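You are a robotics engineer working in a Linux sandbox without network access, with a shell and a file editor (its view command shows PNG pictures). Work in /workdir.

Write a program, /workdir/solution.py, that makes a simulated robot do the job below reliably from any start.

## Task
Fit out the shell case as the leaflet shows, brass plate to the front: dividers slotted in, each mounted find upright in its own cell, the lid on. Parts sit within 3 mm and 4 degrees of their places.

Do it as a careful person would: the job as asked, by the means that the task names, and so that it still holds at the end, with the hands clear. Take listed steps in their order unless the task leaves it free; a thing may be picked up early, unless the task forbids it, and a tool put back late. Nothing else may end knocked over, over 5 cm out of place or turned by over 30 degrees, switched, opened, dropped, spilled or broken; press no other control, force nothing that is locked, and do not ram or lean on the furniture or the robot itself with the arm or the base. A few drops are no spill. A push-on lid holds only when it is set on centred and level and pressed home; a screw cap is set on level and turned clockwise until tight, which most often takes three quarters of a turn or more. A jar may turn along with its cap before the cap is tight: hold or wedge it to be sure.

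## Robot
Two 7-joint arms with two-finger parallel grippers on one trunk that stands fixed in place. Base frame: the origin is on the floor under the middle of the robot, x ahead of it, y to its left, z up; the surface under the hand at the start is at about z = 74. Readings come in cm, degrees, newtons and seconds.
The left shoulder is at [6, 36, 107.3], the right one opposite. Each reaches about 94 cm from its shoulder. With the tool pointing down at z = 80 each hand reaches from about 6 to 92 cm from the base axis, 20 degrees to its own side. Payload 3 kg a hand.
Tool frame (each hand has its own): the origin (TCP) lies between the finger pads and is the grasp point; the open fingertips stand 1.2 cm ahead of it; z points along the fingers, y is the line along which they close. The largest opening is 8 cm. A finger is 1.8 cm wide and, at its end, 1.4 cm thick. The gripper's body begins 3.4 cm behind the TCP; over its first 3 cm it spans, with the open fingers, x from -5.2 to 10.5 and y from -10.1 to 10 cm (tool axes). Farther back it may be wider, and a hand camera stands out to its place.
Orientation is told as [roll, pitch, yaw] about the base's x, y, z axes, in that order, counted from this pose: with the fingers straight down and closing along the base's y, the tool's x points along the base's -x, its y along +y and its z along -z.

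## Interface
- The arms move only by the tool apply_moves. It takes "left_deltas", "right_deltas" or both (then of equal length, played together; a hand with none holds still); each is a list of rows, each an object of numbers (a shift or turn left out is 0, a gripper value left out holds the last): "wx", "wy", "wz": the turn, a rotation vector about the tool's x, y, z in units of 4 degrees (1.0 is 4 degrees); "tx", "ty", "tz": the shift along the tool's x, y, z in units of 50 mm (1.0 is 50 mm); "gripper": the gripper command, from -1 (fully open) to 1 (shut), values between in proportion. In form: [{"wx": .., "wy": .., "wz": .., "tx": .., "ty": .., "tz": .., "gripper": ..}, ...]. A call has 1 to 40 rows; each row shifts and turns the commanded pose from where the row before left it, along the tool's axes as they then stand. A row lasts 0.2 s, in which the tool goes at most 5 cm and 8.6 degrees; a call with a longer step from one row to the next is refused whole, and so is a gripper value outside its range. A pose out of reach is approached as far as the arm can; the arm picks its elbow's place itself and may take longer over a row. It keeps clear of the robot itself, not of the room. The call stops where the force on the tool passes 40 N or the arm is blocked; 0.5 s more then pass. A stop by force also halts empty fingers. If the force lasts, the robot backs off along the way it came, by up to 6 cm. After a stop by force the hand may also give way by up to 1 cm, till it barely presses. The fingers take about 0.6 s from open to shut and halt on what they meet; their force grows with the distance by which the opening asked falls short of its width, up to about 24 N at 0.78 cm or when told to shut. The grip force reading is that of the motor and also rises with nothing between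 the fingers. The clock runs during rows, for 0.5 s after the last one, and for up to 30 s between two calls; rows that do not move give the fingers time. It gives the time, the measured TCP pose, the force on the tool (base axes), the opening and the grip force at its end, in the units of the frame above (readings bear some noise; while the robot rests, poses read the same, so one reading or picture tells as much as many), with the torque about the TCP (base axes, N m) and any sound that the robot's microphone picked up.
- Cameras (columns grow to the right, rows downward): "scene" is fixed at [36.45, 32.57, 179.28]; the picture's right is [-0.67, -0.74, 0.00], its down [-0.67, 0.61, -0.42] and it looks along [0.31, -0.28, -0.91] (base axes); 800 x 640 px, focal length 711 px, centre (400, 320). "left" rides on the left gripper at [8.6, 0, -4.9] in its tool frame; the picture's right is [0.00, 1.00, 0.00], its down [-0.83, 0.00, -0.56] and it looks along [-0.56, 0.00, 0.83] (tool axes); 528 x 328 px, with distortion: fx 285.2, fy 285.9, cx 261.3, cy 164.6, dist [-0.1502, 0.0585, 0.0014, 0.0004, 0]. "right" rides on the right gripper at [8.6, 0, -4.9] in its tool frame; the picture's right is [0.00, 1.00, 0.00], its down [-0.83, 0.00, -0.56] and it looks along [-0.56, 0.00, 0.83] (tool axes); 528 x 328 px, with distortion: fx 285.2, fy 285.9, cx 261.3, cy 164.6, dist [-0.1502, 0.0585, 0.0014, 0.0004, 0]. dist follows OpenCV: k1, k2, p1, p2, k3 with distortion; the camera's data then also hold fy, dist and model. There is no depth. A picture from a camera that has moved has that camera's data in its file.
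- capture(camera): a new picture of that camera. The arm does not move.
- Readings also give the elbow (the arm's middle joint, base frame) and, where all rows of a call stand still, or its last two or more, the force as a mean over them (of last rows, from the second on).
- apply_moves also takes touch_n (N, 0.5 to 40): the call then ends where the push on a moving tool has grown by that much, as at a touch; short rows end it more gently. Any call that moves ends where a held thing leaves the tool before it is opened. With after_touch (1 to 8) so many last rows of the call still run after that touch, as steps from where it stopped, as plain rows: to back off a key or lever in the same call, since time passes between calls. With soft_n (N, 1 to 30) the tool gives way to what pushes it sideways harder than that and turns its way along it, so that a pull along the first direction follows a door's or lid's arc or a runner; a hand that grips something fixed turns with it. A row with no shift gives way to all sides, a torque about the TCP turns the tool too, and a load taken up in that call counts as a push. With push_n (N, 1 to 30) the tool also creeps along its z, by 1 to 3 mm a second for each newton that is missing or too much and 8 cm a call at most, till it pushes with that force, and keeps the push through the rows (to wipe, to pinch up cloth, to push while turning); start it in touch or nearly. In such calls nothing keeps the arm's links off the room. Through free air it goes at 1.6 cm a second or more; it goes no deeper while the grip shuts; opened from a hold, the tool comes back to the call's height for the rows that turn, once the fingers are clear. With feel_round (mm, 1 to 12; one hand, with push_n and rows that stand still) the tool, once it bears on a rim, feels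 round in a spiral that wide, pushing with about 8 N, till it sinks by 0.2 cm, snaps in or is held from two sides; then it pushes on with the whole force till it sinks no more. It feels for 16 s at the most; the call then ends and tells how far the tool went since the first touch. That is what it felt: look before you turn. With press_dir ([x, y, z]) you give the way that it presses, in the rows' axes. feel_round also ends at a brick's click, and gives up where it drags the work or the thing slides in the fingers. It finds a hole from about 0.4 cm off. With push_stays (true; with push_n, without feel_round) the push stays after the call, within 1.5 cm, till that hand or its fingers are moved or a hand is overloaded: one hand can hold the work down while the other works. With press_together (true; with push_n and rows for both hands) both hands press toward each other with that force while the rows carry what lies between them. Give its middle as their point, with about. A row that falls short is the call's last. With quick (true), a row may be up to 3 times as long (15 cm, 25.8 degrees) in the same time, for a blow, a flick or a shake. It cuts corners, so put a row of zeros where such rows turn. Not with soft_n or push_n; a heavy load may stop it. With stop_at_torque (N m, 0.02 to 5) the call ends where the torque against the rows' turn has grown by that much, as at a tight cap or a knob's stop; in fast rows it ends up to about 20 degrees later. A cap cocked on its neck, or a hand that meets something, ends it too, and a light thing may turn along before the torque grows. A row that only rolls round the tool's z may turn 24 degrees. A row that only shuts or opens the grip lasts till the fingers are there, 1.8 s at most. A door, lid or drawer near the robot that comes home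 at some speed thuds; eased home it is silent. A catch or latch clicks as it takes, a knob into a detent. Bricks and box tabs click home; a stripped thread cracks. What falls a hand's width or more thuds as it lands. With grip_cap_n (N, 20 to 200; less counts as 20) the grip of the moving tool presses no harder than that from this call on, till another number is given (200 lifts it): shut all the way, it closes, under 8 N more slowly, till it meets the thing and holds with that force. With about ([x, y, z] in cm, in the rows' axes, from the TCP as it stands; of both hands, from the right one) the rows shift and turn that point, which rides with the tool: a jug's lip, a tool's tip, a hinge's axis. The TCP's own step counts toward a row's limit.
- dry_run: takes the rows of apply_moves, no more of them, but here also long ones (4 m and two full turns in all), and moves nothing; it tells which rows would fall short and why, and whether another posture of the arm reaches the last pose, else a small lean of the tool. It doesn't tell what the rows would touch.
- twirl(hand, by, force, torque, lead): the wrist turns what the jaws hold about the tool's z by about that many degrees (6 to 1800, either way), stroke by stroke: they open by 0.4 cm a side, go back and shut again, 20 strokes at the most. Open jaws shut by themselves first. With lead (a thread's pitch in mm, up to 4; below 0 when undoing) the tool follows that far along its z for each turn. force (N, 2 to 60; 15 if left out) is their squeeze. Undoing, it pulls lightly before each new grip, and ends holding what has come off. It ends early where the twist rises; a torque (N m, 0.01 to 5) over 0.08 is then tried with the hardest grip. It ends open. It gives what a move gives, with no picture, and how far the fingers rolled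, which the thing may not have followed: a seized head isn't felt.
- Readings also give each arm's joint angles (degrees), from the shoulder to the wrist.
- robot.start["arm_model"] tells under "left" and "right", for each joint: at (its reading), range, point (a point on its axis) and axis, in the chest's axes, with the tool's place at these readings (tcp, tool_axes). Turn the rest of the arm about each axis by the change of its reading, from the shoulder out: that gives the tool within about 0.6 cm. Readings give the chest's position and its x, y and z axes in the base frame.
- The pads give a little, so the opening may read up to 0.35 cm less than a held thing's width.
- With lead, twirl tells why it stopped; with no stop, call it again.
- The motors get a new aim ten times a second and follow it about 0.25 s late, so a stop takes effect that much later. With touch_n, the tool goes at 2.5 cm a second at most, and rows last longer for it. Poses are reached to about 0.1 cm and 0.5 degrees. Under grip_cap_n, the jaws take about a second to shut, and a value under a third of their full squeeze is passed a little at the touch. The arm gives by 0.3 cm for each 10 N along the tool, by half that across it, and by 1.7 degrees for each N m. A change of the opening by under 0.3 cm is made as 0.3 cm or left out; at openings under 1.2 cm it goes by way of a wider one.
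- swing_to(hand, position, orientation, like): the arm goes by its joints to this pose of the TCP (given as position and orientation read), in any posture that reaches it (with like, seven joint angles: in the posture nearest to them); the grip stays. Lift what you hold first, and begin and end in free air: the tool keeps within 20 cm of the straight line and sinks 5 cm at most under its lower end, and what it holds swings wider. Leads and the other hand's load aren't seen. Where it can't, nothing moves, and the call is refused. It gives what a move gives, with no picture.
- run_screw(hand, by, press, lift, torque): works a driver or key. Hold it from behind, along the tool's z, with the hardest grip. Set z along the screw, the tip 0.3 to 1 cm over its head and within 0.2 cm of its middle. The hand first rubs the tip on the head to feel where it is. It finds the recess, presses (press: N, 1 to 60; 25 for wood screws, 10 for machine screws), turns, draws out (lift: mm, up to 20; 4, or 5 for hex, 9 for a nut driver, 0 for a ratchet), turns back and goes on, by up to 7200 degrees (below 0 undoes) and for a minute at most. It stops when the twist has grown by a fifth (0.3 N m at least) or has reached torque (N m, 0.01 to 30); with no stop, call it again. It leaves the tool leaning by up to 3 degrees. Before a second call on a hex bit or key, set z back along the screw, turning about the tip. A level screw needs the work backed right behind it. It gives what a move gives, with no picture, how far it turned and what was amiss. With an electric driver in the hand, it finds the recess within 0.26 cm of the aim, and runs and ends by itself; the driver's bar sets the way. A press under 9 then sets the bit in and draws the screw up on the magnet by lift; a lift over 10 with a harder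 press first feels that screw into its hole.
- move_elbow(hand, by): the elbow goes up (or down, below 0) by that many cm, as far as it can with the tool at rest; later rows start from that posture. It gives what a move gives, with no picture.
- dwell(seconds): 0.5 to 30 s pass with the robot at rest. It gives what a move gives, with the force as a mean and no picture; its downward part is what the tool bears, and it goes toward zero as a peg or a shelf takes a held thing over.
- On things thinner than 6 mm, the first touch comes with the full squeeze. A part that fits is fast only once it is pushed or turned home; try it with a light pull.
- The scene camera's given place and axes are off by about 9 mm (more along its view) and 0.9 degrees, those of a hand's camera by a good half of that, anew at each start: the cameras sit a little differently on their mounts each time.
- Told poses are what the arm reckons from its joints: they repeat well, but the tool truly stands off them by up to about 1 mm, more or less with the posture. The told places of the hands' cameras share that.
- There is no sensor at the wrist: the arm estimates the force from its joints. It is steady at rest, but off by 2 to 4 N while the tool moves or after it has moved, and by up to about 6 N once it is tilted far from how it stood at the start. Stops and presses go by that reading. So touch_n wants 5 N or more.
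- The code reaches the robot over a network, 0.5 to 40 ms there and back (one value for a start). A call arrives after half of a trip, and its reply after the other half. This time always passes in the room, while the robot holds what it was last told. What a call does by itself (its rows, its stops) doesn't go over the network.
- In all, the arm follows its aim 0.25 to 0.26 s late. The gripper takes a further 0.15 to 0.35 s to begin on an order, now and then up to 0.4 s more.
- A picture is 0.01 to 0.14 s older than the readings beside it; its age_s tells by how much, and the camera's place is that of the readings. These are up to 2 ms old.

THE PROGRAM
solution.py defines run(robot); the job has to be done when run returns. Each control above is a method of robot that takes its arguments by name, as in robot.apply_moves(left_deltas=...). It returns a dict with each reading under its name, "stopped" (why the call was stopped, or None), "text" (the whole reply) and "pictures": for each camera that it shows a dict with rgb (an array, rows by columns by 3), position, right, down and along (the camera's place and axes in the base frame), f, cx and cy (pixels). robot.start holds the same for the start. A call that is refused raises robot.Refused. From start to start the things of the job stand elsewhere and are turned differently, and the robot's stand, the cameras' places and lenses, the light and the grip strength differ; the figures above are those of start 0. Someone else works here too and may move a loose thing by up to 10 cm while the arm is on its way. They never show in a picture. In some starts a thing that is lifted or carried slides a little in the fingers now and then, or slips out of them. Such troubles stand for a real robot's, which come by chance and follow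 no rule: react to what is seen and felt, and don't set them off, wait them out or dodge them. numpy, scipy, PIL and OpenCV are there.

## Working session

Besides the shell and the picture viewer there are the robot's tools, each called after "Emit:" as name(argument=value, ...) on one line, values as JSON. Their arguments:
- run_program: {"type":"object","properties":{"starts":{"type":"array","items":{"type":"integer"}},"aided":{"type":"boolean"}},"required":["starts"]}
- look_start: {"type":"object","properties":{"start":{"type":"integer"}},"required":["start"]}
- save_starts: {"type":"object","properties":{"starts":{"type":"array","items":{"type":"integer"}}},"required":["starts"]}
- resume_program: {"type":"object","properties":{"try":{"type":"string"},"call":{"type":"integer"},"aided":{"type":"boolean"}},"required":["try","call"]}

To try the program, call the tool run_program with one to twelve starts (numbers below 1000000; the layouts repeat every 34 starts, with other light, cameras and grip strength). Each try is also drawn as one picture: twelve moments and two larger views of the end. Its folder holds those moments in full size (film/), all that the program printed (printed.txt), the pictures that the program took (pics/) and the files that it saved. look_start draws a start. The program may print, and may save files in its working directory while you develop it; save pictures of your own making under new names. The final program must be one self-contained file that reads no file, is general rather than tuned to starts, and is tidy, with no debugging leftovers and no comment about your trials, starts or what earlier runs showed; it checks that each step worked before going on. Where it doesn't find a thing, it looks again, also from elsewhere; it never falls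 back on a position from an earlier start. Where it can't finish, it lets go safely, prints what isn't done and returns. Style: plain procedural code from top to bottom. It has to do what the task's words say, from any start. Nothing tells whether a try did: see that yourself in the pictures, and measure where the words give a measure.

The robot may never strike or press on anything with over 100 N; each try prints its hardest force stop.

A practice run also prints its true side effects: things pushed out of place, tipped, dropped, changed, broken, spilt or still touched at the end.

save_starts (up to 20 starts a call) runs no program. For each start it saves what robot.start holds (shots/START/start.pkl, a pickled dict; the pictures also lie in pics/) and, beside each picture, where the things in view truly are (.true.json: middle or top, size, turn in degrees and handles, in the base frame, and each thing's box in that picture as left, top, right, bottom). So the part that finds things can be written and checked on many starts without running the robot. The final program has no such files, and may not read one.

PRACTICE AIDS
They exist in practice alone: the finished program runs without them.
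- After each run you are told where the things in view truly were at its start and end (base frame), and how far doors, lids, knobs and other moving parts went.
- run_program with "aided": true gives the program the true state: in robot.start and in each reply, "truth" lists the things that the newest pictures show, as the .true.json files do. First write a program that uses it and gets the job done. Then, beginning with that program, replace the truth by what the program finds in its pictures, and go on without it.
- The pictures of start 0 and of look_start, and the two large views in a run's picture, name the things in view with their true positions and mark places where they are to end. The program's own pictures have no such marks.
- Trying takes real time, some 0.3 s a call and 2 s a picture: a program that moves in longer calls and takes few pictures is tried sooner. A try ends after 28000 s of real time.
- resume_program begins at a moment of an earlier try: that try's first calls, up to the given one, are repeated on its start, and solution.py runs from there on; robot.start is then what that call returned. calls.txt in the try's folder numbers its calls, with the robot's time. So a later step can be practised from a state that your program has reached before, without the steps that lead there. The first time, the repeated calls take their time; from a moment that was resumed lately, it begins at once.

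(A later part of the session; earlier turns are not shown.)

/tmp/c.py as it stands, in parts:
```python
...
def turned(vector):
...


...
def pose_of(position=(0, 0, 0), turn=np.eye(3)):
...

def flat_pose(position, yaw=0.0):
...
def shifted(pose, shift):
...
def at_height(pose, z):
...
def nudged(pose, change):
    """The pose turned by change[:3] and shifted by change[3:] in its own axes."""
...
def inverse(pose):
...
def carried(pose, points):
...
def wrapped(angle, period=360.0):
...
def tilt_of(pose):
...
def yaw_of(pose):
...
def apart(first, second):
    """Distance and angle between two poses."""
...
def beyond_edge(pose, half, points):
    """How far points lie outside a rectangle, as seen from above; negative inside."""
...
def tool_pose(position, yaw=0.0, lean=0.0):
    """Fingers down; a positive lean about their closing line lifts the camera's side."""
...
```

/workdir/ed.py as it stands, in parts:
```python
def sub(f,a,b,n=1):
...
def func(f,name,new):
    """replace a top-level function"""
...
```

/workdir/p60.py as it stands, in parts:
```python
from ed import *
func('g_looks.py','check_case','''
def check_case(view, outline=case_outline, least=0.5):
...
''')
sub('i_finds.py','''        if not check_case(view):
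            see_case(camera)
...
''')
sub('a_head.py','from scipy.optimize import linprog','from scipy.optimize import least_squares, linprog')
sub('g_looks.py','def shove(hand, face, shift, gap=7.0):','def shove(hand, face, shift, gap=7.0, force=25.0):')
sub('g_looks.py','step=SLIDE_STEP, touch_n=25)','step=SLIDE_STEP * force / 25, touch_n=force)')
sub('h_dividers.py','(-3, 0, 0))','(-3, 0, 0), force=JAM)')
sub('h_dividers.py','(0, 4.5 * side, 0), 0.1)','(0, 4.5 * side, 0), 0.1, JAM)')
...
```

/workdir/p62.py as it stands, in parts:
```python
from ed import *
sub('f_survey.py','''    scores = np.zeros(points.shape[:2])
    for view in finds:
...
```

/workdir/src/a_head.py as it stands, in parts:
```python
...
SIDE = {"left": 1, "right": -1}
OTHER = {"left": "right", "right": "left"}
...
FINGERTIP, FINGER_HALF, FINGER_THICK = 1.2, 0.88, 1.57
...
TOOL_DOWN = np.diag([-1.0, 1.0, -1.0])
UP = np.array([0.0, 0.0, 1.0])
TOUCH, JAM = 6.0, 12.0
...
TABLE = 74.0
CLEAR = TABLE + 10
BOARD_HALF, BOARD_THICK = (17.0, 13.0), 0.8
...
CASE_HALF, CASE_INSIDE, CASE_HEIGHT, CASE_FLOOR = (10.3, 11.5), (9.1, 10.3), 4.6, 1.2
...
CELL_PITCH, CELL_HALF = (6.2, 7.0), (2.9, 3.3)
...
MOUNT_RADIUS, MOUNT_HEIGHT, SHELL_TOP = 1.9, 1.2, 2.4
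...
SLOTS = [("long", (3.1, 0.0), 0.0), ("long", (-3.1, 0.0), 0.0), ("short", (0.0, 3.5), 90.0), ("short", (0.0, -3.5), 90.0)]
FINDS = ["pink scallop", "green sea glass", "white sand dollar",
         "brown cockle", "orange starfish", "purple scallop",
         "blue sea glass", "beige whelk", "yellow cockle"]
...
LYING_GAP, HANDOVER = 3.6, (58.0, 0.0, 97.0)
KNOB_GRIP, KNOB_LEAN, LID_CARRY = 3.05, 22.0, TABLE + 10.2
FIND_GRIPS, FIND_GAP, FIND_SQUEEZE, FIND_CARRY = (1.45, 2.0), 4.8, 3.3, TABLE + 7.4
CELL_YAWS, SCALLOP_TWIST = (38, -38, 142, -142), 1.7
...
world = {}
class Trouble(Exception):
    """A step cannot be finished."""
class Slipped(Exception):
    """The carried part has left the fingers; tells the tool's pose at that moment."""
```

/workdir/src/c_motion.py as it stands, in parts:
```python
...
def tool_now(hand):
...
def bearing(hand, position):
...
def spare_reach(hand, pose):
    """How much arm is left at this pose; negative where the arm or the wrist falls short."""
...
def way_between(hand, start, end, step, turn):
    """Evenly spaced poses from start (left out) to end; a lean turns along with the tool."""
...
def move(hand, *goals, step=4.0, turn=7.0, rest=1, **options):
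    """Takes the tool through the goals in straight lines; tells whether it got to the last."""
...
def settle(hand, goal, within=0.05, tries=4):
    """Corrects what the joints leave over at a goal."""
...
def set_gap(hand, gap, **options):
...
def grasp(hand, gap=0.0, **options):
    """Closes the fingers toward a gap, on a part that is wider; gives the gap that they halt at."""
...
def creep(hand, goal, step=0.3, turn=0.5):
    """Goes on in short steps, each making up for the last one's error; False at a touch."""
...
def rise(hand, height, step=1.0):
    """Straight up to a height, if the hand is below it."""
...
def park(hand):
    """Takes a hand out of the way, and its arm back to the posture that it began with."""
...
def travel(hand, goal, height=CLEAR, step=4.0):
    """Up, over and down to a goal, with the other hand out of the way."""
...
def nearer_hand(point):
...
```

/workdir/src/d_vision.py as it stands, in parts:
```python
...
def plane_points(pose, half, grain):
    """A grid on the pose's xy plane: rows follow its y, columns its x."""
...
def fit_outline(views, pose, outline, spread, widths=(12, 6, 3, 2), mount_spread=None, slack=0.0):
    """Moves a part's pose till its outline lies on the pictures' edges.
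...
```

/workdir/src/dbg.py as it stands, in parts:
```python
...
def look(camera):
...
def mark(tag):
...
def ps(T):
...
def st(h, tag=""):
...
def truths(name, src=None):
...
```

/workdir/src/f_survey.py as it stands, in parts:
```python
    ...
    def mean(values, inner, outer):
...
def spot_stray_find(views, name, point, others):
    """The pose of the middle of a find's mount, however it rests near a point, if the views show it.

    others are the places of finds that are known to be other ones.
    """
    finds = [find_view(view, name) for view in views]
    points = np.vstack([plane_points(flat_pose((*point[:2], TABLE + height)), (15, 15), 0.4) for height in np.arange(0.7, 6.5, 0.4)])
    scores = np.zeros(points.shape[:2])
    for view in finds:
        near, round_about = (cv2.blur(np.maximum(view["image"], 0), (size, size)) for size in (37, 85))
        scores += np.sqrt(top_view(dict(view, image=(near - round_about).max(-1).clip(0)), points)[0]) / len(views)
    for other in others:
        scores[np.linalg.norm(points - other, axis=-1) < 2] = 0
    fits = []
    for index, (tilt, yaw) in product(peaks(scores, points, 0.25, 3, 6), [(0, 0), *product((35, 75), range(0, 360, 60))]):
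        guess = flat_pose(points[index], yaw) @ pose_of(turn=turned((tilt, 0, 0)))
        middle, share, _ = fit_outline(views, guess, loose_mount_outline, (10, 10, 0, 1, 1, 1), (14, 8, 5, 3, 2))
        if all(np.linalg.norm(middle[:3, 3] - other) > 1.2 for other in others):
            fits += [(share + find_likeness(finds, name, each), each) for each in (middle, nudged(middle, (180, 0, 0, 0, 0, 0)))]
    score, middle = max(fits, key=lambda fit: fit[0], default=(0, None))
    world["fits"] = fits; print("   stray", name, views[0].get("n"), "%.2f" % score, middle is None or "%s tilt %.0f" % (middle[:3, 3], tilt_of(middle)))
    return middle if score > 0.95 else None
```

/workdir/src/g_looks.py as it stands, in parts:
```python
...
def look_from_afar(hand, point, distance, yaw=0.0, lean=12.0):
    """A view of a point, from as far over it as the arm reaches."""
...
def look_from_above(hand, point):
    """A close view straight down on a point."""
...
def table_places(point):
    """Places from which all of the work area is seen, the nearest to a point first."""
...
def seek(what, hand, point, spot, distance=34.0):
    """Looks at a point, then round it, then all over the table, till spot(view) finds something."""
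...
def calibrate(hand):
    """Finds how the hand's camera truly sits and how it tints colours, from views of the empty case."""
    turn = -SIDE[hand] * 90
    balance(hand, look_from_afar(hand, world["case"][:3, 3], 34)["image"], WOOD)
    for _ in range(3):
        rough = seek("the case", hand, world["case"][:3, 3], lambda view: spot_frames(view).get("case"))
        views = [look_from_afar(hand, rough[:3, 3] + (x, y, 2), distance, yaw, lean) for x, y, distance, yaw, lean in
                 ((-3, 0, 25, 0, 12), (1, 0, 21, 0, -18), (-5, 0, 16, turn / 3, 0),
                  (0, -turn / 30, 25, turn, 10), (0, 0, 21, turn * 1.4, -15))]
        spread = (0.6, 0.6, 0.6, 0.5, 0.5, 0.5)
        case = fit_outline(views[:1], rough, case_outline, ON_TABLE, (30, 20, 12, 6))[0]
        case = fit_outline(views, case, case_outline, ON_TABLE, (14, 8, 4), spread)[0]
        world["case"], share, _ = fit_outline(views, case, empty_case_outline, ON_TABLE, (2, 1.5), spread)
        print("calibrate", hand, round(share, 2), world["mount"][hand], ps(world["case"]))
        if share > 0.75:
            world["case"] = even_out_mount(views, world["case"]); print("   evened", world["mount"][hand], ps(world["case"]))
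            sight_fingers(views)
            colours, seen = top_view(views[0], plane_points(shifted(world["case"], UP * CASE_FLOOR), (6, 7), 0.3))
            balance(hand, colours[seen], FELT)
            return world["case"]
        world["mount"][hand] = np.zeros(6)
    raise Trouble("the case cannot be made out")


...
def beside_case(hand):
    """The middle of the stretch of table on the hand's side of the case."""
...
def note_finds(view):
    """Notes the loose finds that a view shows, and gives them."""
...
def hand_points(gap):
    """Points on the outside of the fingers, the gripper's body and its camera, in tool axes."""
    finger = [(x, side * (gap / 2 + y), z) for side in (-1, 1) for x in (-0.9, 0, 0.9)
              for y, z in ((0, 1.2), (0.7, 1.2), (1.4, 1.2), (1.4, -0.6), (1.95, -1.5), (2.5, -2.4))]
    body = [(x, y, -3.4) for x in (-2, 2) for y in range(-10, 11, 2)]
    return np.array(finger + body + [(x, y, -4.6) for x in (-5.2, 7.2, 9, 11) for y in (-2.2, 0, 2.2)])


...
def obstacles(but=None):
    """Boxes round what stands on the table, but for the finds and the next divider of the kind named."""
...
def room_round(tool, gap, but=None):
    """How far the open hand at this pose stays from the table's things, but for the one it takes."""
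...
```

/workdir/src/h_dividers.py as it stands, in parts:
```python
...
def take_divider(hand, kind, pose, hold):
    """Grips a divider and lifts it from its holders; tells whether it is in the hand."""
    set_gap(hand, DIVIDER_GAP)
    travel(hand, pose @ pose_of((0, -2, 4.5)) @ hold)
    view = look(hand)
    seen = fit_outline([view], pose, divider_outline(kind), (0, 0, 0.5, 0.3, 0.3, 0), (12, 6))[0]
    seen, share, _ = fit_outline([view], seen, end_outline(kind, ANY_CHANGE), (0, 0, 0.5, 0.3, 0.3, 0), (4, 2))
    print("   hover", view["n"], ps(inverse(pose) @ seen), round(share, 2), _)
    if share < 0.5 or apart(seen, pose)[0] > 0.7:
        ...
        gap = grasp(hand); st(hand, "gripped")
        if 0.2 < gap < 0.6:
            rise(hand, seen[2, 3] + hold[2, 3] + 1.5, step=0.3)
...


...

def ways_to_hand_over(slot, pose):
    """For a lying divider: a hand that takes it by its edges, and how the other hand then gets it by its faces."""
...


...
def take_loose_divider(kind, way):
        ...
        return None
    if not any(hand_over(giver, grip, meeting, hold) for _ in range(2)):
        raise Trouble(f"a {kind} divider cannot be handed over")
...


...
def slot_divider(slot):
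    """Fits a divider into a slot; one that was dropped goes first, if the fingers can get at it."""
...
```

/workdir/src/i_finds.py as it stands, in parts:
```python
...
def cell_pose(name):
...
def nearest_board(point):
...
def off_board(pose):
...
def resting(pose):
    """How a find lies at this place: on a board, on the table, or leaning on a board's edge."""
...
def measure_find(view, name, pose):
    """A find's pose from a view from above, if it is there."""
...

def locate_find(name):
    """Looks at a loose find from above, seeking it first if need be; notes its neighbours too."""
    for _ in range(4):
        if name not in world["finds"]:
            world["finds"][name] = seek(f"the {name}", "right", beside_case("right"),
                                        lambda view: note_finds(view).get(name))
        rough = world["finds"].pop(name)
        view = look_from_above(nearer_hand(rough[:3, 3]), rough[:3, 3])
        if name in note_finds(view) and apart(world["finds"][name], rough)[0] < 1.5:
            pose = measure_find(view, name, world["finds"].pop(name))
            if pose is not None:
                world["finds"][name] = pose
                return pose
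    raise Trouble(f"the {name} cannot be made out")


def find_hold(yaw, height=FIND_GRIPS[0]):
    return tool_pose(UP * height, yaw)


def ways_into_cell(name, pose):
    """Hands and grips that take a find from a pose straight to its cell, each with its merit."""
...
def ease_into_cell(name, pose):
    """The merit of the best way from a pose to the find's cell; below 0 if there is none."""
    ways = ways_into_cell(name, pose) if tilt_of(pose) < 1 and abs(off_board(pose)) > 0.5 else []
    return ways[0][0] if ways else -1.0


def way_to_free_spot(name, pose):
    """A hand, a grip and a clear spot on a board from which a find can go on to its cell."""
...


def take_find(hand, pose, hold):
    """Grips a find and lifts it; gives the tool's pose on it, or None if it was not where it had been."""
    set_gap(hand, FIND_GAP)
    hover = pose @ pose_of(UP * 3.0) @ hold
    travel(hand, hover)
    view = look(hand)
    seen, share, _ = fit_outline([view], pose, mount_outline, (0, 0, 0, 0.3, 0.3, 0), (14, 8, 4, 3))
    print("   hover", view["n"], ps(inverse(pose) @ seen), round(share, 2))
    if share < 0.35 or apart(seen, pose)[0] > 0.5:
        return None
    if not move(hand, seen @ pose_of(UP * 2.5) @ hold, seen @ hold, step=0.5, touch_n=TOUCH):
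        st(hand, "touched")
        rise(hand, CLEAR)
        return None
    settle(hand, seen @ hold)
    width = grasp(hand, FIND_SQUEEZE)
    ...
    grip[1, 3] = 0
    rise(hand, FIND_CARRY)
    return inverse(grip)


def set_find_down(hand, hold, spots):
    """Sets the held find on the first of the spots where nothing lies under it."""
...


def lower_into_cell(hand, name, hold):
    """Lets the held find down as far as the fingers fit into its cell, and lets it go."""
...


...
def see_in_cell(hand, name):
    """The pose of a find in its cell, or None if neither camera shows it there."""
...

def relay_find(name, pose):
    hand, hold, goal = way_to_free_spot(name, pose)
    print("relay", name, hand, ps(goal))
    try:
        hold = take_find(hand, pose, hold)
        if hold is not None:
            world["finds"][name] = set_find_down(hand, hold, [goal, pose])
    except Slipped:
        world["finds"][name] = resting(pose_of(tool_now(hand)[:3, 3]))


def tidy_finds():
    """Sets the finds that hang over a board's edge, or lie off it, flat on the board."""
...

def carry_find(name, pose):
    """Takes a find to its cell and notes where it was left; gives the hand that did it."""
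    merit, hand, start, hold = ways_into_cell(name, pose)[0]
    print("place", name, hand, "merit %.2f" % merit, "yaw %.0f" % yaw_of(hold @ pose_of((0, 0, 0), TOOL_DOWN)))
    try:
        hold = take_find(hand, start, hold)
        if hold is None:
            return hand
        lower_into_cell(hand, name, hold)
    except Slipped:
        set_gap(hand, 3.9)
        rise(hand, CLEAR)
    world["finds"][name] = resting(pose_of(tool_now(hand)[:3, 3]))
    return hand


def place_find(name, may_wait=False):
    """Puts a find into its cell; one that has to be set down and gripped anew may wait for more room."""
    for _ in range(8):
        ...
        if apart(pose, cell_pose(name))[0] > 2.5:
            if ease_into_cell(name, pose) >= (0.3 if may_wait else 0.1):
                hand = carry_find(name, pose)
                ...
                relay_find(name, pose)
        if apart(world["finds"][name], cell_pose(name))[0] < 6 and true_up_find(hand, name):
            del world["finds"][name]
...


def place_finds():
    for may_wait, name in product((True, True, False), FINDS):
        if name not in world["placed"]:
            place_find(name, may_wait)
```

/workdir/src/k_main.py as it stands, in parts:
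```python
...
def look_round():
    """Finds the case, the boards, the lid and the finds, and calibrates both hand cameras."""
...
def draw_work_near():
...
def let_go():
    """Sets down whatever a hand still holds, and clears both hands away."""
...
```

```bash
cd /workdir; cat > p63.py <<'EOF'
from ed import *
sub('f_survey.py','''    """The pose of the middle of a find's mount, however it rests near a point, if the views show it.

    others are the places of finds that are known to be other ones.
    """''','''    """How surely the views show a find near a point, however it rests, and the pose of its mount's middle.

    others are the places of the other finds.
    """''')
sub('f_survey.py','''    return middle if score > 0.95 else None''','''    return score, middle''')
sub('g_looks.py','''for x in (-0.9, 0, 0.9)
              for y, z in ((0, 1.2), (0.7, 1.2), (1.4, 1.2),''','''for x in np.linspace(-0.9, 0.9, 5)
              for y, z in ((0, 1.2), (0.45, 1.2), (0.95, 1.2), (1.4, 1.2),''')
sub('a_head.py','FIND_GRIPS, FIND_GAP, FIND_SQUEEZE, FIND_CARRY = (1.45, 2.0), 4.8, 3.3, TABLE + 7.4',
 'FIND_GRIPS, FIND_GAP, FIND_CARRY = (1.45, 2.0), 4.8, TABLE + 7.4\nFIND_SQUEEZE, FIND_WIDTHS, DIVIDER_WIDTHS = 3.3, (3.5, 4.3), (0.2, 0.6)')
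func('h_dividers.py','hand_over','''
def hand_over(giver, gives, takes, squeeze, widths):
    """The other hand takes a part over in the air, closing toward a gap; tells whether it has it."""
    taker = OTHER[giver]
    rise(giver, HANDOVER[2] - 4, step=3)
    move(giver, gives, step=3, turn=5, rest=3)
    settle(giver, gives)
    set_gap(taker, 7.5)
    move(taker, takes @ pose_of(-9 * UP), takes @ pose_of(-3 * UP), step=3, rest=3)
    settle(taker, takes @ pose_of(-3 * UP))
    st(giver, "giver %.2f %.2f" % apart(tool_now(giver), gives)); look(taker)
    taken = creep(taker, takes, step=0.5) and widths[0] < grasp(taker, squeeze) < widths[1]
    st(taker, "taker %.2f %.2f" % apart(tool_now(taker), takes))
    leaver, world["holding"] = (giver, taker) if taken else (taker, giver)
    set_gap(leaver, max(widths[1] + 1.5, 4.5))
    back = world["aim"][leaver] @ pose_of(-8 * UP)
    move(leaver, back, step=1.5)
    move(leaver, shifted(back, (0, SIDE[leaver] * 20, 0)))
    park(leaver)
    return taken
''')
sub('h_dividers.py','hand_over(giver, grip, meeting, hold) for _','hand_over(giver, meeting @ grip, meeting @ hold, 0.0, DIVIDER_WIDTHS) for _')
sub('h_dividers.py','if 0.2 < gap < 0.6:','if DIVIDER_WIDTHS[0] < gap < DIVIDER_WIDTHS[1]:')
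func('i_finds.py','locate_find','''
def locate_find(name):
    """Looks at a loose find from above, seeking it first if need be; notes its neighbours too."""
    point = beside_case("right")
    for attempt in range(5):
        if name not in world["finds"] and attempt < 2:
            with suppress(Trouble):
                seek(f"the {name}", nearer_hand(point), point, lambda view: note_finds(view).get(name))
        if name not in world["finds"]:
            retrieve_find(name, point)
        point = world["finds"].pop(name)[:3, 3]
        view = look_from_above(nearer_hand(point), point)
        if name in note_finds(view) and np.linalg.norm((world["finds"][name][:3, 3] - point)[:2]) < 1.5:
            pose = measure_find(view, name, world["finds"].pop(name))
            if pose is not None:
                world["finds"][name] = pose
                return pose
    raise Trouble(f"the {name} cannot be made out")
''')
func('i_finds.py','way_to_free_spot','''
def best_grip(name, pose):
    """The hand and the grip that have the most room round a find."""
    holds = [find_hold(yaw, height) for yaw in range(0, 360, 10) for height in FIND_GRIPS]
    grips = [(min(room_round(pose @ hold, FIND_GAP, name), 0.8) - hold[2, 3] / 2, hand, hold)
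             for hand, hold in product(SIDE, holds) if spare_reach(hand, pose @ hold) > 0.7]
    if not grips:
        raise Trouble(f"the {name} is out of reach")
    return max(grips, key=lambda grip: grip[0] + 0.02 * (grip[1] == nearer_hand(pose[:3, 3])))[1:]


def free_spot(name, pose, hand, hold):
    """A clear spot on the board nearest to a find, from which it can go on to its cell."""
    placers = [each for each in SIDE if any(spare_reach(each, cell_pose(name) @ find_hold(yaw)) > 0.7 for yaw in CELL_YAWS)]
    others = np.array([other[:3, 3] for each, other in world["finds"].items() if each != name] + [(0, 0, 0)])
    board = min(world["boards"].values(), key=lambda board: beyond_edge(board, BOARD_HALF, pose[:3, 3])
                + 99 * (beyond_edge(board, BOARD_HALF, world["lid"][:3, 3]) < 0))
    spots = []
    for point in plane_points(nudged(board, (0, 0, 0, -5, 0, BOARD_THICK)), (9.5, 10.5), 0.5).reshape(-1, 3):
        free = min(np.linalg.norm((others - point)[:, :2], axis=1).min(), beyond_edge(world["case"], CASE_HALF, point) + 1.3)
        onward = any(spare_reach(each, pose_of(point) @ find_hold(bearing(each, point))) > 1.5 for each in placers)
        spots.append((min(free, 6.6) + 2 * (onward and free > 4.8) - 0.01 * np.linalg.norm(point - pose[:3, 3]), point))
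    for _, point in sorted(spots, key=lambda spot: -spot[0])[:200]:
        goals = [flat_pose(point, yaw_of(pose) + turn) for turn in sorted(range(-180, 180, 15), key=abs)]
        goals = [goal for goal in goals if spare_reach(hand, goal @ hold) > 0.7 and room_round(goal @ hold, FIND_GAP, name) > 0.35]
        if goals:
            return max(goals, key=lambda goal: min(ease_into_cell(name, goal), 0.5))
    raise Trouble(f"there is no room to set the {name} down")


def grip_find(hand, tool):
    """Comes down along the tool's axis and grips a find's mount; tells whether it did."""
    if move(hand, tool @ pose_of(-2.5 * UP), tool, step=0.5, touch_n=TOUCH):
        settle(hand, tool)
        width = grasp(hand, FIND_SQUEEZE); st(hand, "gripped")
        if FIND_WIDTHS[0] < width < FIND_WIDTHS[1]:
            return True
        set_gap(hand, FIND_GAP)
    st(hand, "missed %.2f" % apart(tool_now(hand), tool)[0])
    rise(hand, CLEAR)
    return False
''')
func('i_finds.py','take_find','''
def take_find(hand, pose, hold):
    """Grips a find and lifts it; gives the tool's pose on it, or None if it was not where it had been."""
    set_gap(hand, FIND_GAP)
    travel(hand, pose @ pose_of(UP * 3.0) @ hold)
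    view = look(hand)
    seen, share, _ = fit_outline([view], pose, mount_outline, (0, 0, 0, 0.3, 0.3, 0), (14, 8, 4, 3))
    print("   hover", view["n"], ps(inverse(pose) @ seen), round(share, 2))
    if share < 0.35 or apart(seen, pose)[0] > 0.5 or not grip_find(hand, seen @ hold):
        return None
    grip = inverse(tool_now(hand)) @ seen
    grip[1, 3] = 0
    rise(hand, FIND_CARRY)
    return inverse(grip)
''')
sub('i_finds.py','def set_find_down(hand, hold, spots):','def set_find_down(hand, hold, spots, height=FIND_CARRY):')
sub('i_finds.py','''        rise(hand, FIND_CARRY)
        travel(hand, at_height(spot @ hold, FIND_CARRY), FIND_CARRY, step=3)''','''        rise(hand, height)
        travel(hand, at_height(spot @ hold, height), height, step=3)''')
sub('i_finds.py','def lower_into_cell(hand, name, hold):','''def locate_stray_find(name, point):
    """The pose of the middle of a find's mount, however it rests; the search begins at a point."""
    def seen_round(place):
        target = np.array([*place[:2], TABLE + 2])
        hand = nearer_hand(target)
        views = [look_from_afar(hand, target, 22, bearing(hand, target) / 3 + yaw, lean)
                 for yaw, lean in ((0, 30), (-60, -6), (0, -14), (60, -6))]
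        note_finds(views[0])
        others = [pose for each, pose in world["finds"].items() if each != name] + [cell_pose(each) for each in world["placed"]]
        views = [dict(view, screens=obstacles()) for view in views]
        T = truths(name); world["tag"] = name; print("STRAY", name, views[0]["n"], "lean 0", target[:2], T and (T[0]["centre"], T[0]["tilt"]))
        return spot_stray_find(views, name, target, [carried(pose, UP * MOUNT_HEIGHT / 2) for pose in others])

    for place, least in [(point, 1.0)] + [(place, 1.2) for place in table_places(point)]:
        score, middle = seen_round(place)
        if score > 0.9 and np.linalg.norm((middle[:3, 3] - place)[:2]) > 5:
            score, middle = seen_round(middle[:3, 3])
        if score > least:
            return middle
    raise Trouble(f"the {name} is nowhere to be seen")


def ways_for_stray(name, middle):
    """Hands and tool poses that grip a mount across, from the shell's side or from the other; the best first."""
    ways = []
    for yaw, lean, roll, depth in product(range(0, 360, 15), (-18, 0, 18, 35, 50), (-12, 0, 12), (0.35, 0.6)):
        tool = nudged(tool_pose(middle[:3, 3], yaw, lean), (roll, 0, 0, 0, 0, 0)) @ pose_of(UP * (depth - FINGERTIP))
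        across, skew, along = middle[:3, 2] @ tool[:3, :3]
        slant = np.degrees(np.arctan2(across, -along))
        hands = [hand for hand in SIDE if spare_reach(hand, tool) > 0.7]
        if hands and abs(skew) < 0.55 and abs(wrapped(slant, 180)) < 42:
            room = min(room_round(tool @ pose_of(-back * UP), FIND_GAP, name) for back in (0, 2))
            merit = min(room, 0.4) + 0.6 * (depth - abs(skew)) - (abs(wrapped(slant, 180)) + abs(lean) + abs(roll)) / 400
            grip = tool_pose(UP * MOUNT_HEIGHT / 2, 0, slant) @ pose_of(UP * (depth - FINGERTIP))
            ways += [(merit + 0.01 * (hand == nearer_hand(tool[:3, 3])), hand, tool, grip) for hand in hands if room > 0]
    return sorted(ways, key=lambda way: -way[0])


def turn_find_over(giver, grip):
    """Passes a find that is held from below to the other hand, which gets it from the shell's side."""
    meeting = pose_of(HANDOVER, turned((90 * SIDE[giver], 0, 0)) @ turned(UP * 180))
    takes = meeting @ find_hold(-90 * SIDE[giver])
    if not any(hand_over(giver, meeting @ grip, takes, FIND_SQUEEZE, FIND_WIDTHS) for _ in range(2)):
        raise Trouble("an overturned find cannot be handed over")
    return OTHER[giver]


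def retrieve_find(name, point):
    """Sets a find that was lost near a point upright on a board, unless it lies so there or in its cell."""
    for attempt in range(8):
        middle = locate_stray_find(name, point)
        point = middle[:3, 3]
        pose = world["finds"][name] = resting(pose_of(point))
        flat = tilt_of(middle) < 22 and point[2] - pose[2, 3] < MOUNT_HEIGHT / 2 + 0.25
        if flat and (off_board(pose) < -0.7 or apart(pose, cell_pose(name))[0] < 2.5):
            return
        ways = ways_for_stray(name, middle); print("   ways", len(ways), [float(round(way[0], 2)) for way in ways[:4]])
        if not ways:
            break
        _, hand, tool, grip = ways[attempt // 2 * 3 % len(ways)]; print("   way", hand, ps(tool @ pose_of((0, 0, 0), TOOL_DOWN)), "slant %.0f" % tilt_of(grip @ pose_of((0, 0, 0), TOOL_DOWN)))
        set_gap(hand, FIND_GAP)
        travel(hand, tool @ pose_of(-3.5 * UP), CLEAR + 2)
        try:
            if grip_find(hand, tool):
                rise(hand, CLEAR, step=0.5)
                hand = turn_find_over(hand, grip) if grip[2, 2] > 0 else hand
                point = set_find_down(hand, find_hold(0), [free_spot(name, pose, hand, find_hold(0))], CLEAR)[:3, 3]
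        except Slipped as slip:
            point = slip.args[0][:3, 3]
    raise Trouble(f"the {name} lies where the fingers cannot take it")


def lower_into_cell(hand, name, hold):''')
func('i_finds.py','relay_find','''
def relay_find(name, pose):
    hand, hold = best_grip(name, pose)
    goal = free_spot(name, pose, hand, hold)
    print("relay", name, hand, ps(goal))
    try:
        hold = take_find(hand, pose, hold)
        if hold is not None:
            world["finds"][name] = set_find_down(hand, hold, [goal, pose])
    except Slipped as slip:
        retrieve_find(name, slip.args[0][:3, 3])
''')
sub('i_finds.py','''        for _ in range(3):
            if name in world["finds"] and off_board(world["finds"][name]) < -1.2:
                break
            pose = locate_find(name)
            if off_board(pose) < -0.7:
                break
            relay_find(name, pose)''','''        for attempt in range(3):
            if name in world["finds"] and off_board(world["finds"][name]) < -1.2:
                break
            pose = locate_find(name)
            if off_board(pose) < -0.7:
                break
            if attempt < 2:
                relay_find(name, pose)
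            else:
                retrieve_find(name, pose[:3, 3])''')
func('i_finds.py','carry_find','''
def carry_find(name, pose):
    """Takes a find to its cell and notes where it was left; gives the hand that did it."""
    merit, hand, start, hold = ways_into_cell(name, pose)[0]
    print("place", name, hand, "merit %.2f" % merit, "yaw %.0f" % yaw_of(hold @ pose_of((0, 0, 0), TOOL_DOWN)))
    try:
        hold = take_find(hand, start, hold)
        if hold is not None:
            lower_into_cell(hand, name, hold)
            world["finds"][name] = cell_pose(name)
    except Slipped as slip:
        set_gap(hand, 3.9)
        rise(hand, CLEAR)
        world["finds"][name], point = cell_pose(name), slip.args[0][:3, 3]
        if beyond_edge(cell_pose(name), CELL_HALF, point) > 1 or see_in_cell(hand, name) is None:
            retrieve_find(name, point)
    return hand
''')
sub('i_finds.py','''            if ease_into_cell(name, pose) >= (0.3 if may_wait else 0.1):''','''            if off_board(pose) > -0.5:
                retrieve_find(name, pose[:3, 3])
            elif ease_into_cell(name, pose) >= (0.3 if may_wait else 0.1):''')
sub('i_finds.py','''    ways = ways_into_cell(name, pose) if tilt_of(pose) < 1 and abs(off_board(pose)) > 0.5 else []
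''','''    ways = ways_into_cell(name, pose)
''')
sub('i_finds.py','''if apart(world["finds"][name], cell_pose(name))[0] < 6 and''','''if apart(world["finds"][name], cell_pose(name))[0] < 2.5 and''')
func('i_finds.py','place_finds','''
def place_finds():
    """Fills the cells, those nearest to the finds' board first."""
    board = nearest_board(np.mean([pose[:3, 3] for pose in world["finds"].values()], 0))
    names = sorted(FINDS, key=lambda name: beyond_edge(board, BOARD_HALF, cell_pose(name)[:3, 3]) // 3)
    for may_wait, name in product((True, True, False), names):
        if name not in world["placed"]:
            place_find(name, may_wait)
''')
EOF
PYTHONPATH=. python3 p63.py; cat > e32.py <<'EOF'
_rng = np.random.default_rng(int(__import__("time").time() * 1000) % 100000)
_into = lower_into_cell; _dropped = set()
def lower_into_cell(hand, name, hold):
    if name in _dropped: return _into(hand, name, hold)
    _dropped.add(name)
    way = way_between(hand, world["aim"][hand], at_height(cell_pose(name) @ hold, FIND_CARRY), 0.5, 3)
    way = [p for p in way if beyond_edge(world["case"], CASE_HALF, p[:3, 3]) > 0.3]
    if not way: return _into(hand, name, hold)
    at = way[-1 - _rng.integers(min(len(way), 8))] if _rng.random() < 0.6 else way[_rng.integers(len(way))]
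    near = beyond_edge(world["case"], CASE_HALF, at[:3, 3]) < 1.8
    lean = 0 if near else _rng.choice([0, 70, 80])
    at = nudged(shifted(at, UP * lean / 40), (0, lean, 0, 0, 0, 0))
    travel(hand, shifted(at, UP * (lean > 0)), FIND_CARRY); move(hand, at, step=0.5, touch_n=TOUCH)
    set_gap(hand, 4.6); print("DROP", name, lean, at[:3, 3]); mark("drop %d" % len(_dropped))
    raise Slipped(tool_now(hand))
def true_up_find(hand, name): return True
def do_job():
    look_round(); tidy_finds(); draw_work_near()
    for slot in SLOTS: slot_divider(slot)
    mark("slotted")
    for may_wait, name in product((True, False), sorted(FINDS, key=lambda n: -(FINDS.index(n) % 3))):
        try:
            if name not in world["placed"] and name not in world.setdefault("lost", []): place_find(name, may_wait)
        except Trouble as t:
            print("LOST", name, t); world["lost"].append(name); let_go()
def put_work_back(): pass
EOF
./mk.sh e32.py full.py
```

```text
(no output)
```

Emit:
run_program(starts=[135,136,139,140], aided=true)

```text
start 135: the program ran to its end; ended at 2523 s after 1307 calls; force stops 1, the hardest at 43 N; side effects: case shell2 on the floor; case shell4 on the floor; picture: runs/061_start135/film.png
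truly, at the start (base frame, cm): long divider middle [81.3, 33.9, 76.1], turned -85.0 degrees; short divider middle [82.6, -23.5, 76.1], turned -90.0 degrees; long divider middle [86.1, 34.3, 76.1], turned -85.0 degrees; short divider middle [87.4, -23.5, 76.1], turned -90.0 degrees; mounted pink scallop middle [68.3, -31.3, 75.8], turned -90.0 degrees; mounted green sea glass middle [58.8, -14.3, 75.6], turned 112.0 degrees; mounted white sand dollar middle [75.8, -23.5, 75.7], turned -90.0 degrees; mounted brown cockle middle [60.1, -37.1, 75.7], turned -109.0 degrees; mounted orange starfish middle [76.7, -17.7, 75.8], turned -151.0 degrees; mounted purple scallop middle [56.0, -25.9, 75.8], turned -85.0 degrees; mounted blue sea glass middle [77.7, -29.6, 75.6], turned 11.0 degrees; mounted beige whelk middle [68.3, -15.7, 76.1], turned -44.0 degrees; mounted yellow cockle middle [68.3, -23.5, 75.9], turned -113.0 degrees; glazed case lid middle [66.4, 32.6, 76.5], turned -85.0 degrees; case lid board middle [71.6, 33.0, 74.8], turned -85.0 degrees; mounted shell board middle [72.8, -23.5, 74.8], turned -90.0 degrees
truly, at the end (base frame, cm): long divider middle [68.8, 4.9, 76.5], turned -90.0 degrees; short divider middle [65.7, 8.4, 76.5], turned 0.0 degrees; long divider middle [62.6, 5.0, 76.5], turned -90.0 degrees; short divider middle [65.7, 1.4, 76.5], turned 0.0 degrees; mounted pink scallop middle [65.9, -9.3, 75.3], turned 100.0 degrees; mounted white sand dollar middle [60.2, -0.8, 77.1], turned 30.0 degrees; mounted brown cockle middle [41.7, 1.8, 1.1], turned -170.0 degrees; mounted orange starfish middle [61.4, -3.2, 77.0], turned -119.0 degrees; mounted purple scallop middle [95.4, -67.9, 74.8], turned 102.0 degrees; mounted blue sea glass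 middle [59.5, 11.9, 76.0], turned -84.0 degrees; mounted beige whelk middle [59.5, 5.0, 76.5], turned -91.0 degrees; mounted yellow cockle middle [57.7, -2.9, 77.0], turned -34.0 degrees; glazed case lid middle [65.4, 32.5, 76.5], turned -85.0 degrees; case lid board middle [70.6, 32.9, 74.8], turned -85.0 degrees; mounted shell board middle [69.3, -23.5, 74.8], turned -90.0 degrees

start 136: the program ran to its end; ended at 2441 s after 1232 calls; force stops 0; side effects: none; picture: runs/061_start136/film.png
truly, at the start (base frame, cm): long divider middle [81.1, 39.0, 76.1], turned -84.0 degrees; short divider middle [82.6, -18.5, 76.1], turned -90.0 degrees; long divider middle [85.9, 39.5, 76.1], turned -84.0 degrees; short divider middle [87.4, -18.5, 76.1], turned -90.0 degrees; mounted pink scallop middle [68.3, -26.3, 75.8], turned -90.0 degrees; mounted green sea glass middle [55.1, -14.5, 75.4], turned -27.0 degrees; mounted white sand dollar middle [77.3, -16.6, 75.7], turned 2.0 degrees; mounted brown cockle middle [56.9, -30.8, 75.9], turned 47.0 degrees; mounted orange starfish middle [76.7, -10.0, 75.8], turned -107.0 degrees; mounted purple scallop middle [60.4, -21.1, 75.8], turned -44.0 degrees; mounted blue sea glass middle [75.2, -24.9, 75.6], turned -112.0 degrees; mounted beige whelk middle [68.3, -10.7, 76.1], turned -44.0 degrees; mounted yellow cockle middle [68.3, -18.5, 75.9], turned -113.0 degrees; glazed case lid middle [66.2, 37.4, 76.5], turned -84.0 degrees; case lid board middle [71.4, 38.0, 74.8], turned -84.0 degrees; mounted shell board middle [72.8, -18.5, 74.8], turned -90.0 degrees
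truly, at the end (base frame, cm): long divider middle [68.3, 9.8, 76.5], turned -90.0 degrees; short divider middle [65.2, 13.4, 76.5], turned 180.0 degrees; long divider middle [62.1, 9.8, 76.5], turned -90.0 degrees; short divider middle [65.1, 6.3, 76.5], turned 0.0 degrees; mounted pink scallop middle [68.0, -2.8, 75.7], turned 1.0 degrees; mounted green sea glass middle [71.2, 9.7, 76.0], turned -91.0 degrees; mounted white sand dollar middle [71.4, 2.8, 76.1], turned -162.0 degrees; mounted brown cockle middle [53.5, -8.2, 75.9], turned -24.0 degrees; mounted orange starfish middle [65.1, 9.9, 76.2], turned -162.0 degrees; mounted purple scallop middle [65.1, 2.9, 76.2], turned -90.0 degrees; mounted blue sea glass middle [64.6, -5.2, 75.6], turned -101.0 degrees; mounted beige whelk middle [67.0, -7.8, 75.6], turned -175.0 degrees; mounted yellow cockle middle [8.4, -20.3, 6.4], turned 136.0 degrees; glazed case lid middle [65.2, 37.3, 76.5], turned -84.0 degrees; case lid board middle [70.4, 37.9, 74.8], turned -84.0 degrees; mounted shell board middle [68.2, -18.5, 74.8], turned -90.0 degrees

start 139: the program ran to its end; ended at 1667 s after 916 calls; force stops 0; side effects: none; picture: runs/061_start139/film.png
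truly, at the start (base frame, cm): long divider middle [81.7, 22.8, 76.1], turned -87.0 degrees; short divider middle [82.6, -33.5, 76.1], turned -90.0 degrees; long divider middle [86.5, 23.1, 76.1], turned -87.0 degrees; short divider middle [87.4, -33.5, 76.1], turned -90.0 degrees; mounted pink scallop middle [68.3, -41.3, 75.8], turned -90.0 degrees; mounted green sea glass middle [59.7, -20.0, 75.5], turned 81.0 degrees; mounted white sand dollar middle [75.8, -33.5, 75.7], turned -90.0 degrees; mounted brown cockle middle [62.0, -43.1, 75.9], turned -28.0 degrees; mounted orange starfish middle [75.8, -25.7, 75.8], turned -113.0 degrees; mounted purple scallop middle [56.1, -26.7, 75.8], turned -42.0 degrees; mounted blue sea glass middle [76.0, -40.5, 75.6], turned -154.0 degrees; mounted beige whelk middle [68.3, -25.7, 76.1], turned -44.0 degrees; mounted yellow cockle middle [68.1, -35.4, 75.9], turned -121.0 degrees; glazed case lid middle [66.7, 22.0, 76.5], turned -87.0 degrees; case lid board middle [71.9, 22.3, 74.8], turned -87.0 degrees; shell case middle [73.8, -5.5, 76.3], turned -90.0 degrees
truly, at the end (base frame, cm): long divider middle [68.3, -5.2, 76.5], turned -93.0 degrees; short divider middle [65.5, -1.5, 76.5], turned -4.0 degrees; long divider middle [62.2, -4.8, 76.5], turned -94.0 degrees; short divider middle [65.0, -8.5, 76.5], turned -3.0 degrees; mounted pink scallop middle [69.3, -18.8, 74.9], turned 42.0 degrees; mounted green sea glass middle [63.1, -18.4, 76.5], turned -2.0 degrees; mounted white sand dollar middle [71.0, -12.3, 76.1], turned -93.0 degrees; mounted brown cockle middle [59.8, -18.7, 74.9], turned 48.0 degrees; mounted orange starfish middle [65.5, -5.2, 76.2], turned -21.0 degrees; mounted purple scallop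 middle [60.4, 3.3, 76.3], turned -66.0 degrees; mounted blue sea glass middle [58.3, 1.2, 77.0], turned -108.0 degrees; mounted beige whelk middle [59.1, -4.6, 76.5], turned -94.0 degrees; mounted yellow cockle middle [65.5, -18.8, 74.9], turned 62.0 degrees; glazed case lid middle [64.4, 21.9, 76.5], turned -87.0 degrees; mounted shell board middle [69.8, -33.5, 74.8], turned -90.0 degrees; case lid board middle [69.7, 22.2, 74.8], turned -87.0 degrees

start 140: the program ran to its end; ended at 2643 s after 1396 calls; force stops 0; side effects: case shell8 on the floor; picture: runs/061_start140/film.png
truly, at the start (base frame, cm): long divider middle [80.6, 35.2, 76.1], turned -90.0 degrees; short divider middle [82.6, -23.5, 76.1], turned -90.0 degrees; long divider middle [85.4, 35.2, 76.1], turned -90.0 degrees; short divider middle [87.4, -23.5, 76.1], turned -90.0 degrees; mounted pink scallop middle [68.5, -29.6, 75.8], turned -171.0 degrees; mounted green sea glass middle [56.4, -17.4, 75.6], turned 59.0 degrees; mounted white sand dollar middle [75.8, -23.5, 75.7], turned -90.0 degrees; mounted brown cockle middle [58.0, -36.4, 75.9], turned 80.0 degrees; mounted orange starfish middle [77.5, -13.0, 75.8], turned 79.0 degrees; mounted purple scallop middle [57.7, -27.6, 75.8], turned 24.0 degrees; mounted blue sea glass middle [75.8, -31.3, 75.6], turned -67.0 degrees; mounted beige whelk middle [67.7, -10.9, 76.1], turned 25.0 degrees; mounted yellow cockle middle [68.3, -23.5, 75.9], turned -113.0 degrees; glazed case lid middle [65.8, 32.1, 76.5], turned -7.0 degrees; shell case middle [73.8, 4.5, 76.3], turned -90.0 degrees; mounted shell board middle [72.8, -23.5, 74.8], turned -90.0 degrees
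truly, at the end (base frame, cm): long divider middle [68.4, 5.1, 76.5], turned 89.0 degrees; short divider middle [65.3, 8.7, 76.5], turned -2.0 degrees; long divider middle [62.2, 5.3, 76.5], turned -92.0 degrees; short divider middle [65.2, 1.7, 76.5], turned -2.0 degrees; mounted pink scallop middle [59.3, -8.2, 75.0], turned -142.0 degrees; mounted green sea glass middle [63.0, -8.5, 74.8], turned -66.0 degrees; mounted white sand dollar middle [72.8, -8.6, 74.9], turned -62.0 degrees; mounted brown cockle middle [60.0, -0.6, 77.2], turned -124.0 degrees; mounted orange starfish middle [65.1, 5.3, 76.2], turned 123.0 degrees; mounted purple scallop middle [65.2, -1.8, 76.2], turned -92.0 degrees; mounted blue sea glass middle [59.2, 12.3, 76.0], turned -92.0 degrees; mounted beige whelk middle [52.5, -4.8, 0.8], turned -134.0 degrees; mounted yellow cockle middle [59.1, -3.0, 76.3], turned -90.0 degrees; glazed case lid middle [65.0, 32.1, 76.5], turned -7.0 degrees; case lid board middle [70.0, 35.1, 74.8], turned -90.0 degrees; mounted shell board middle [69.2, -23.5, 74.8], turned -90.0 degrees
```

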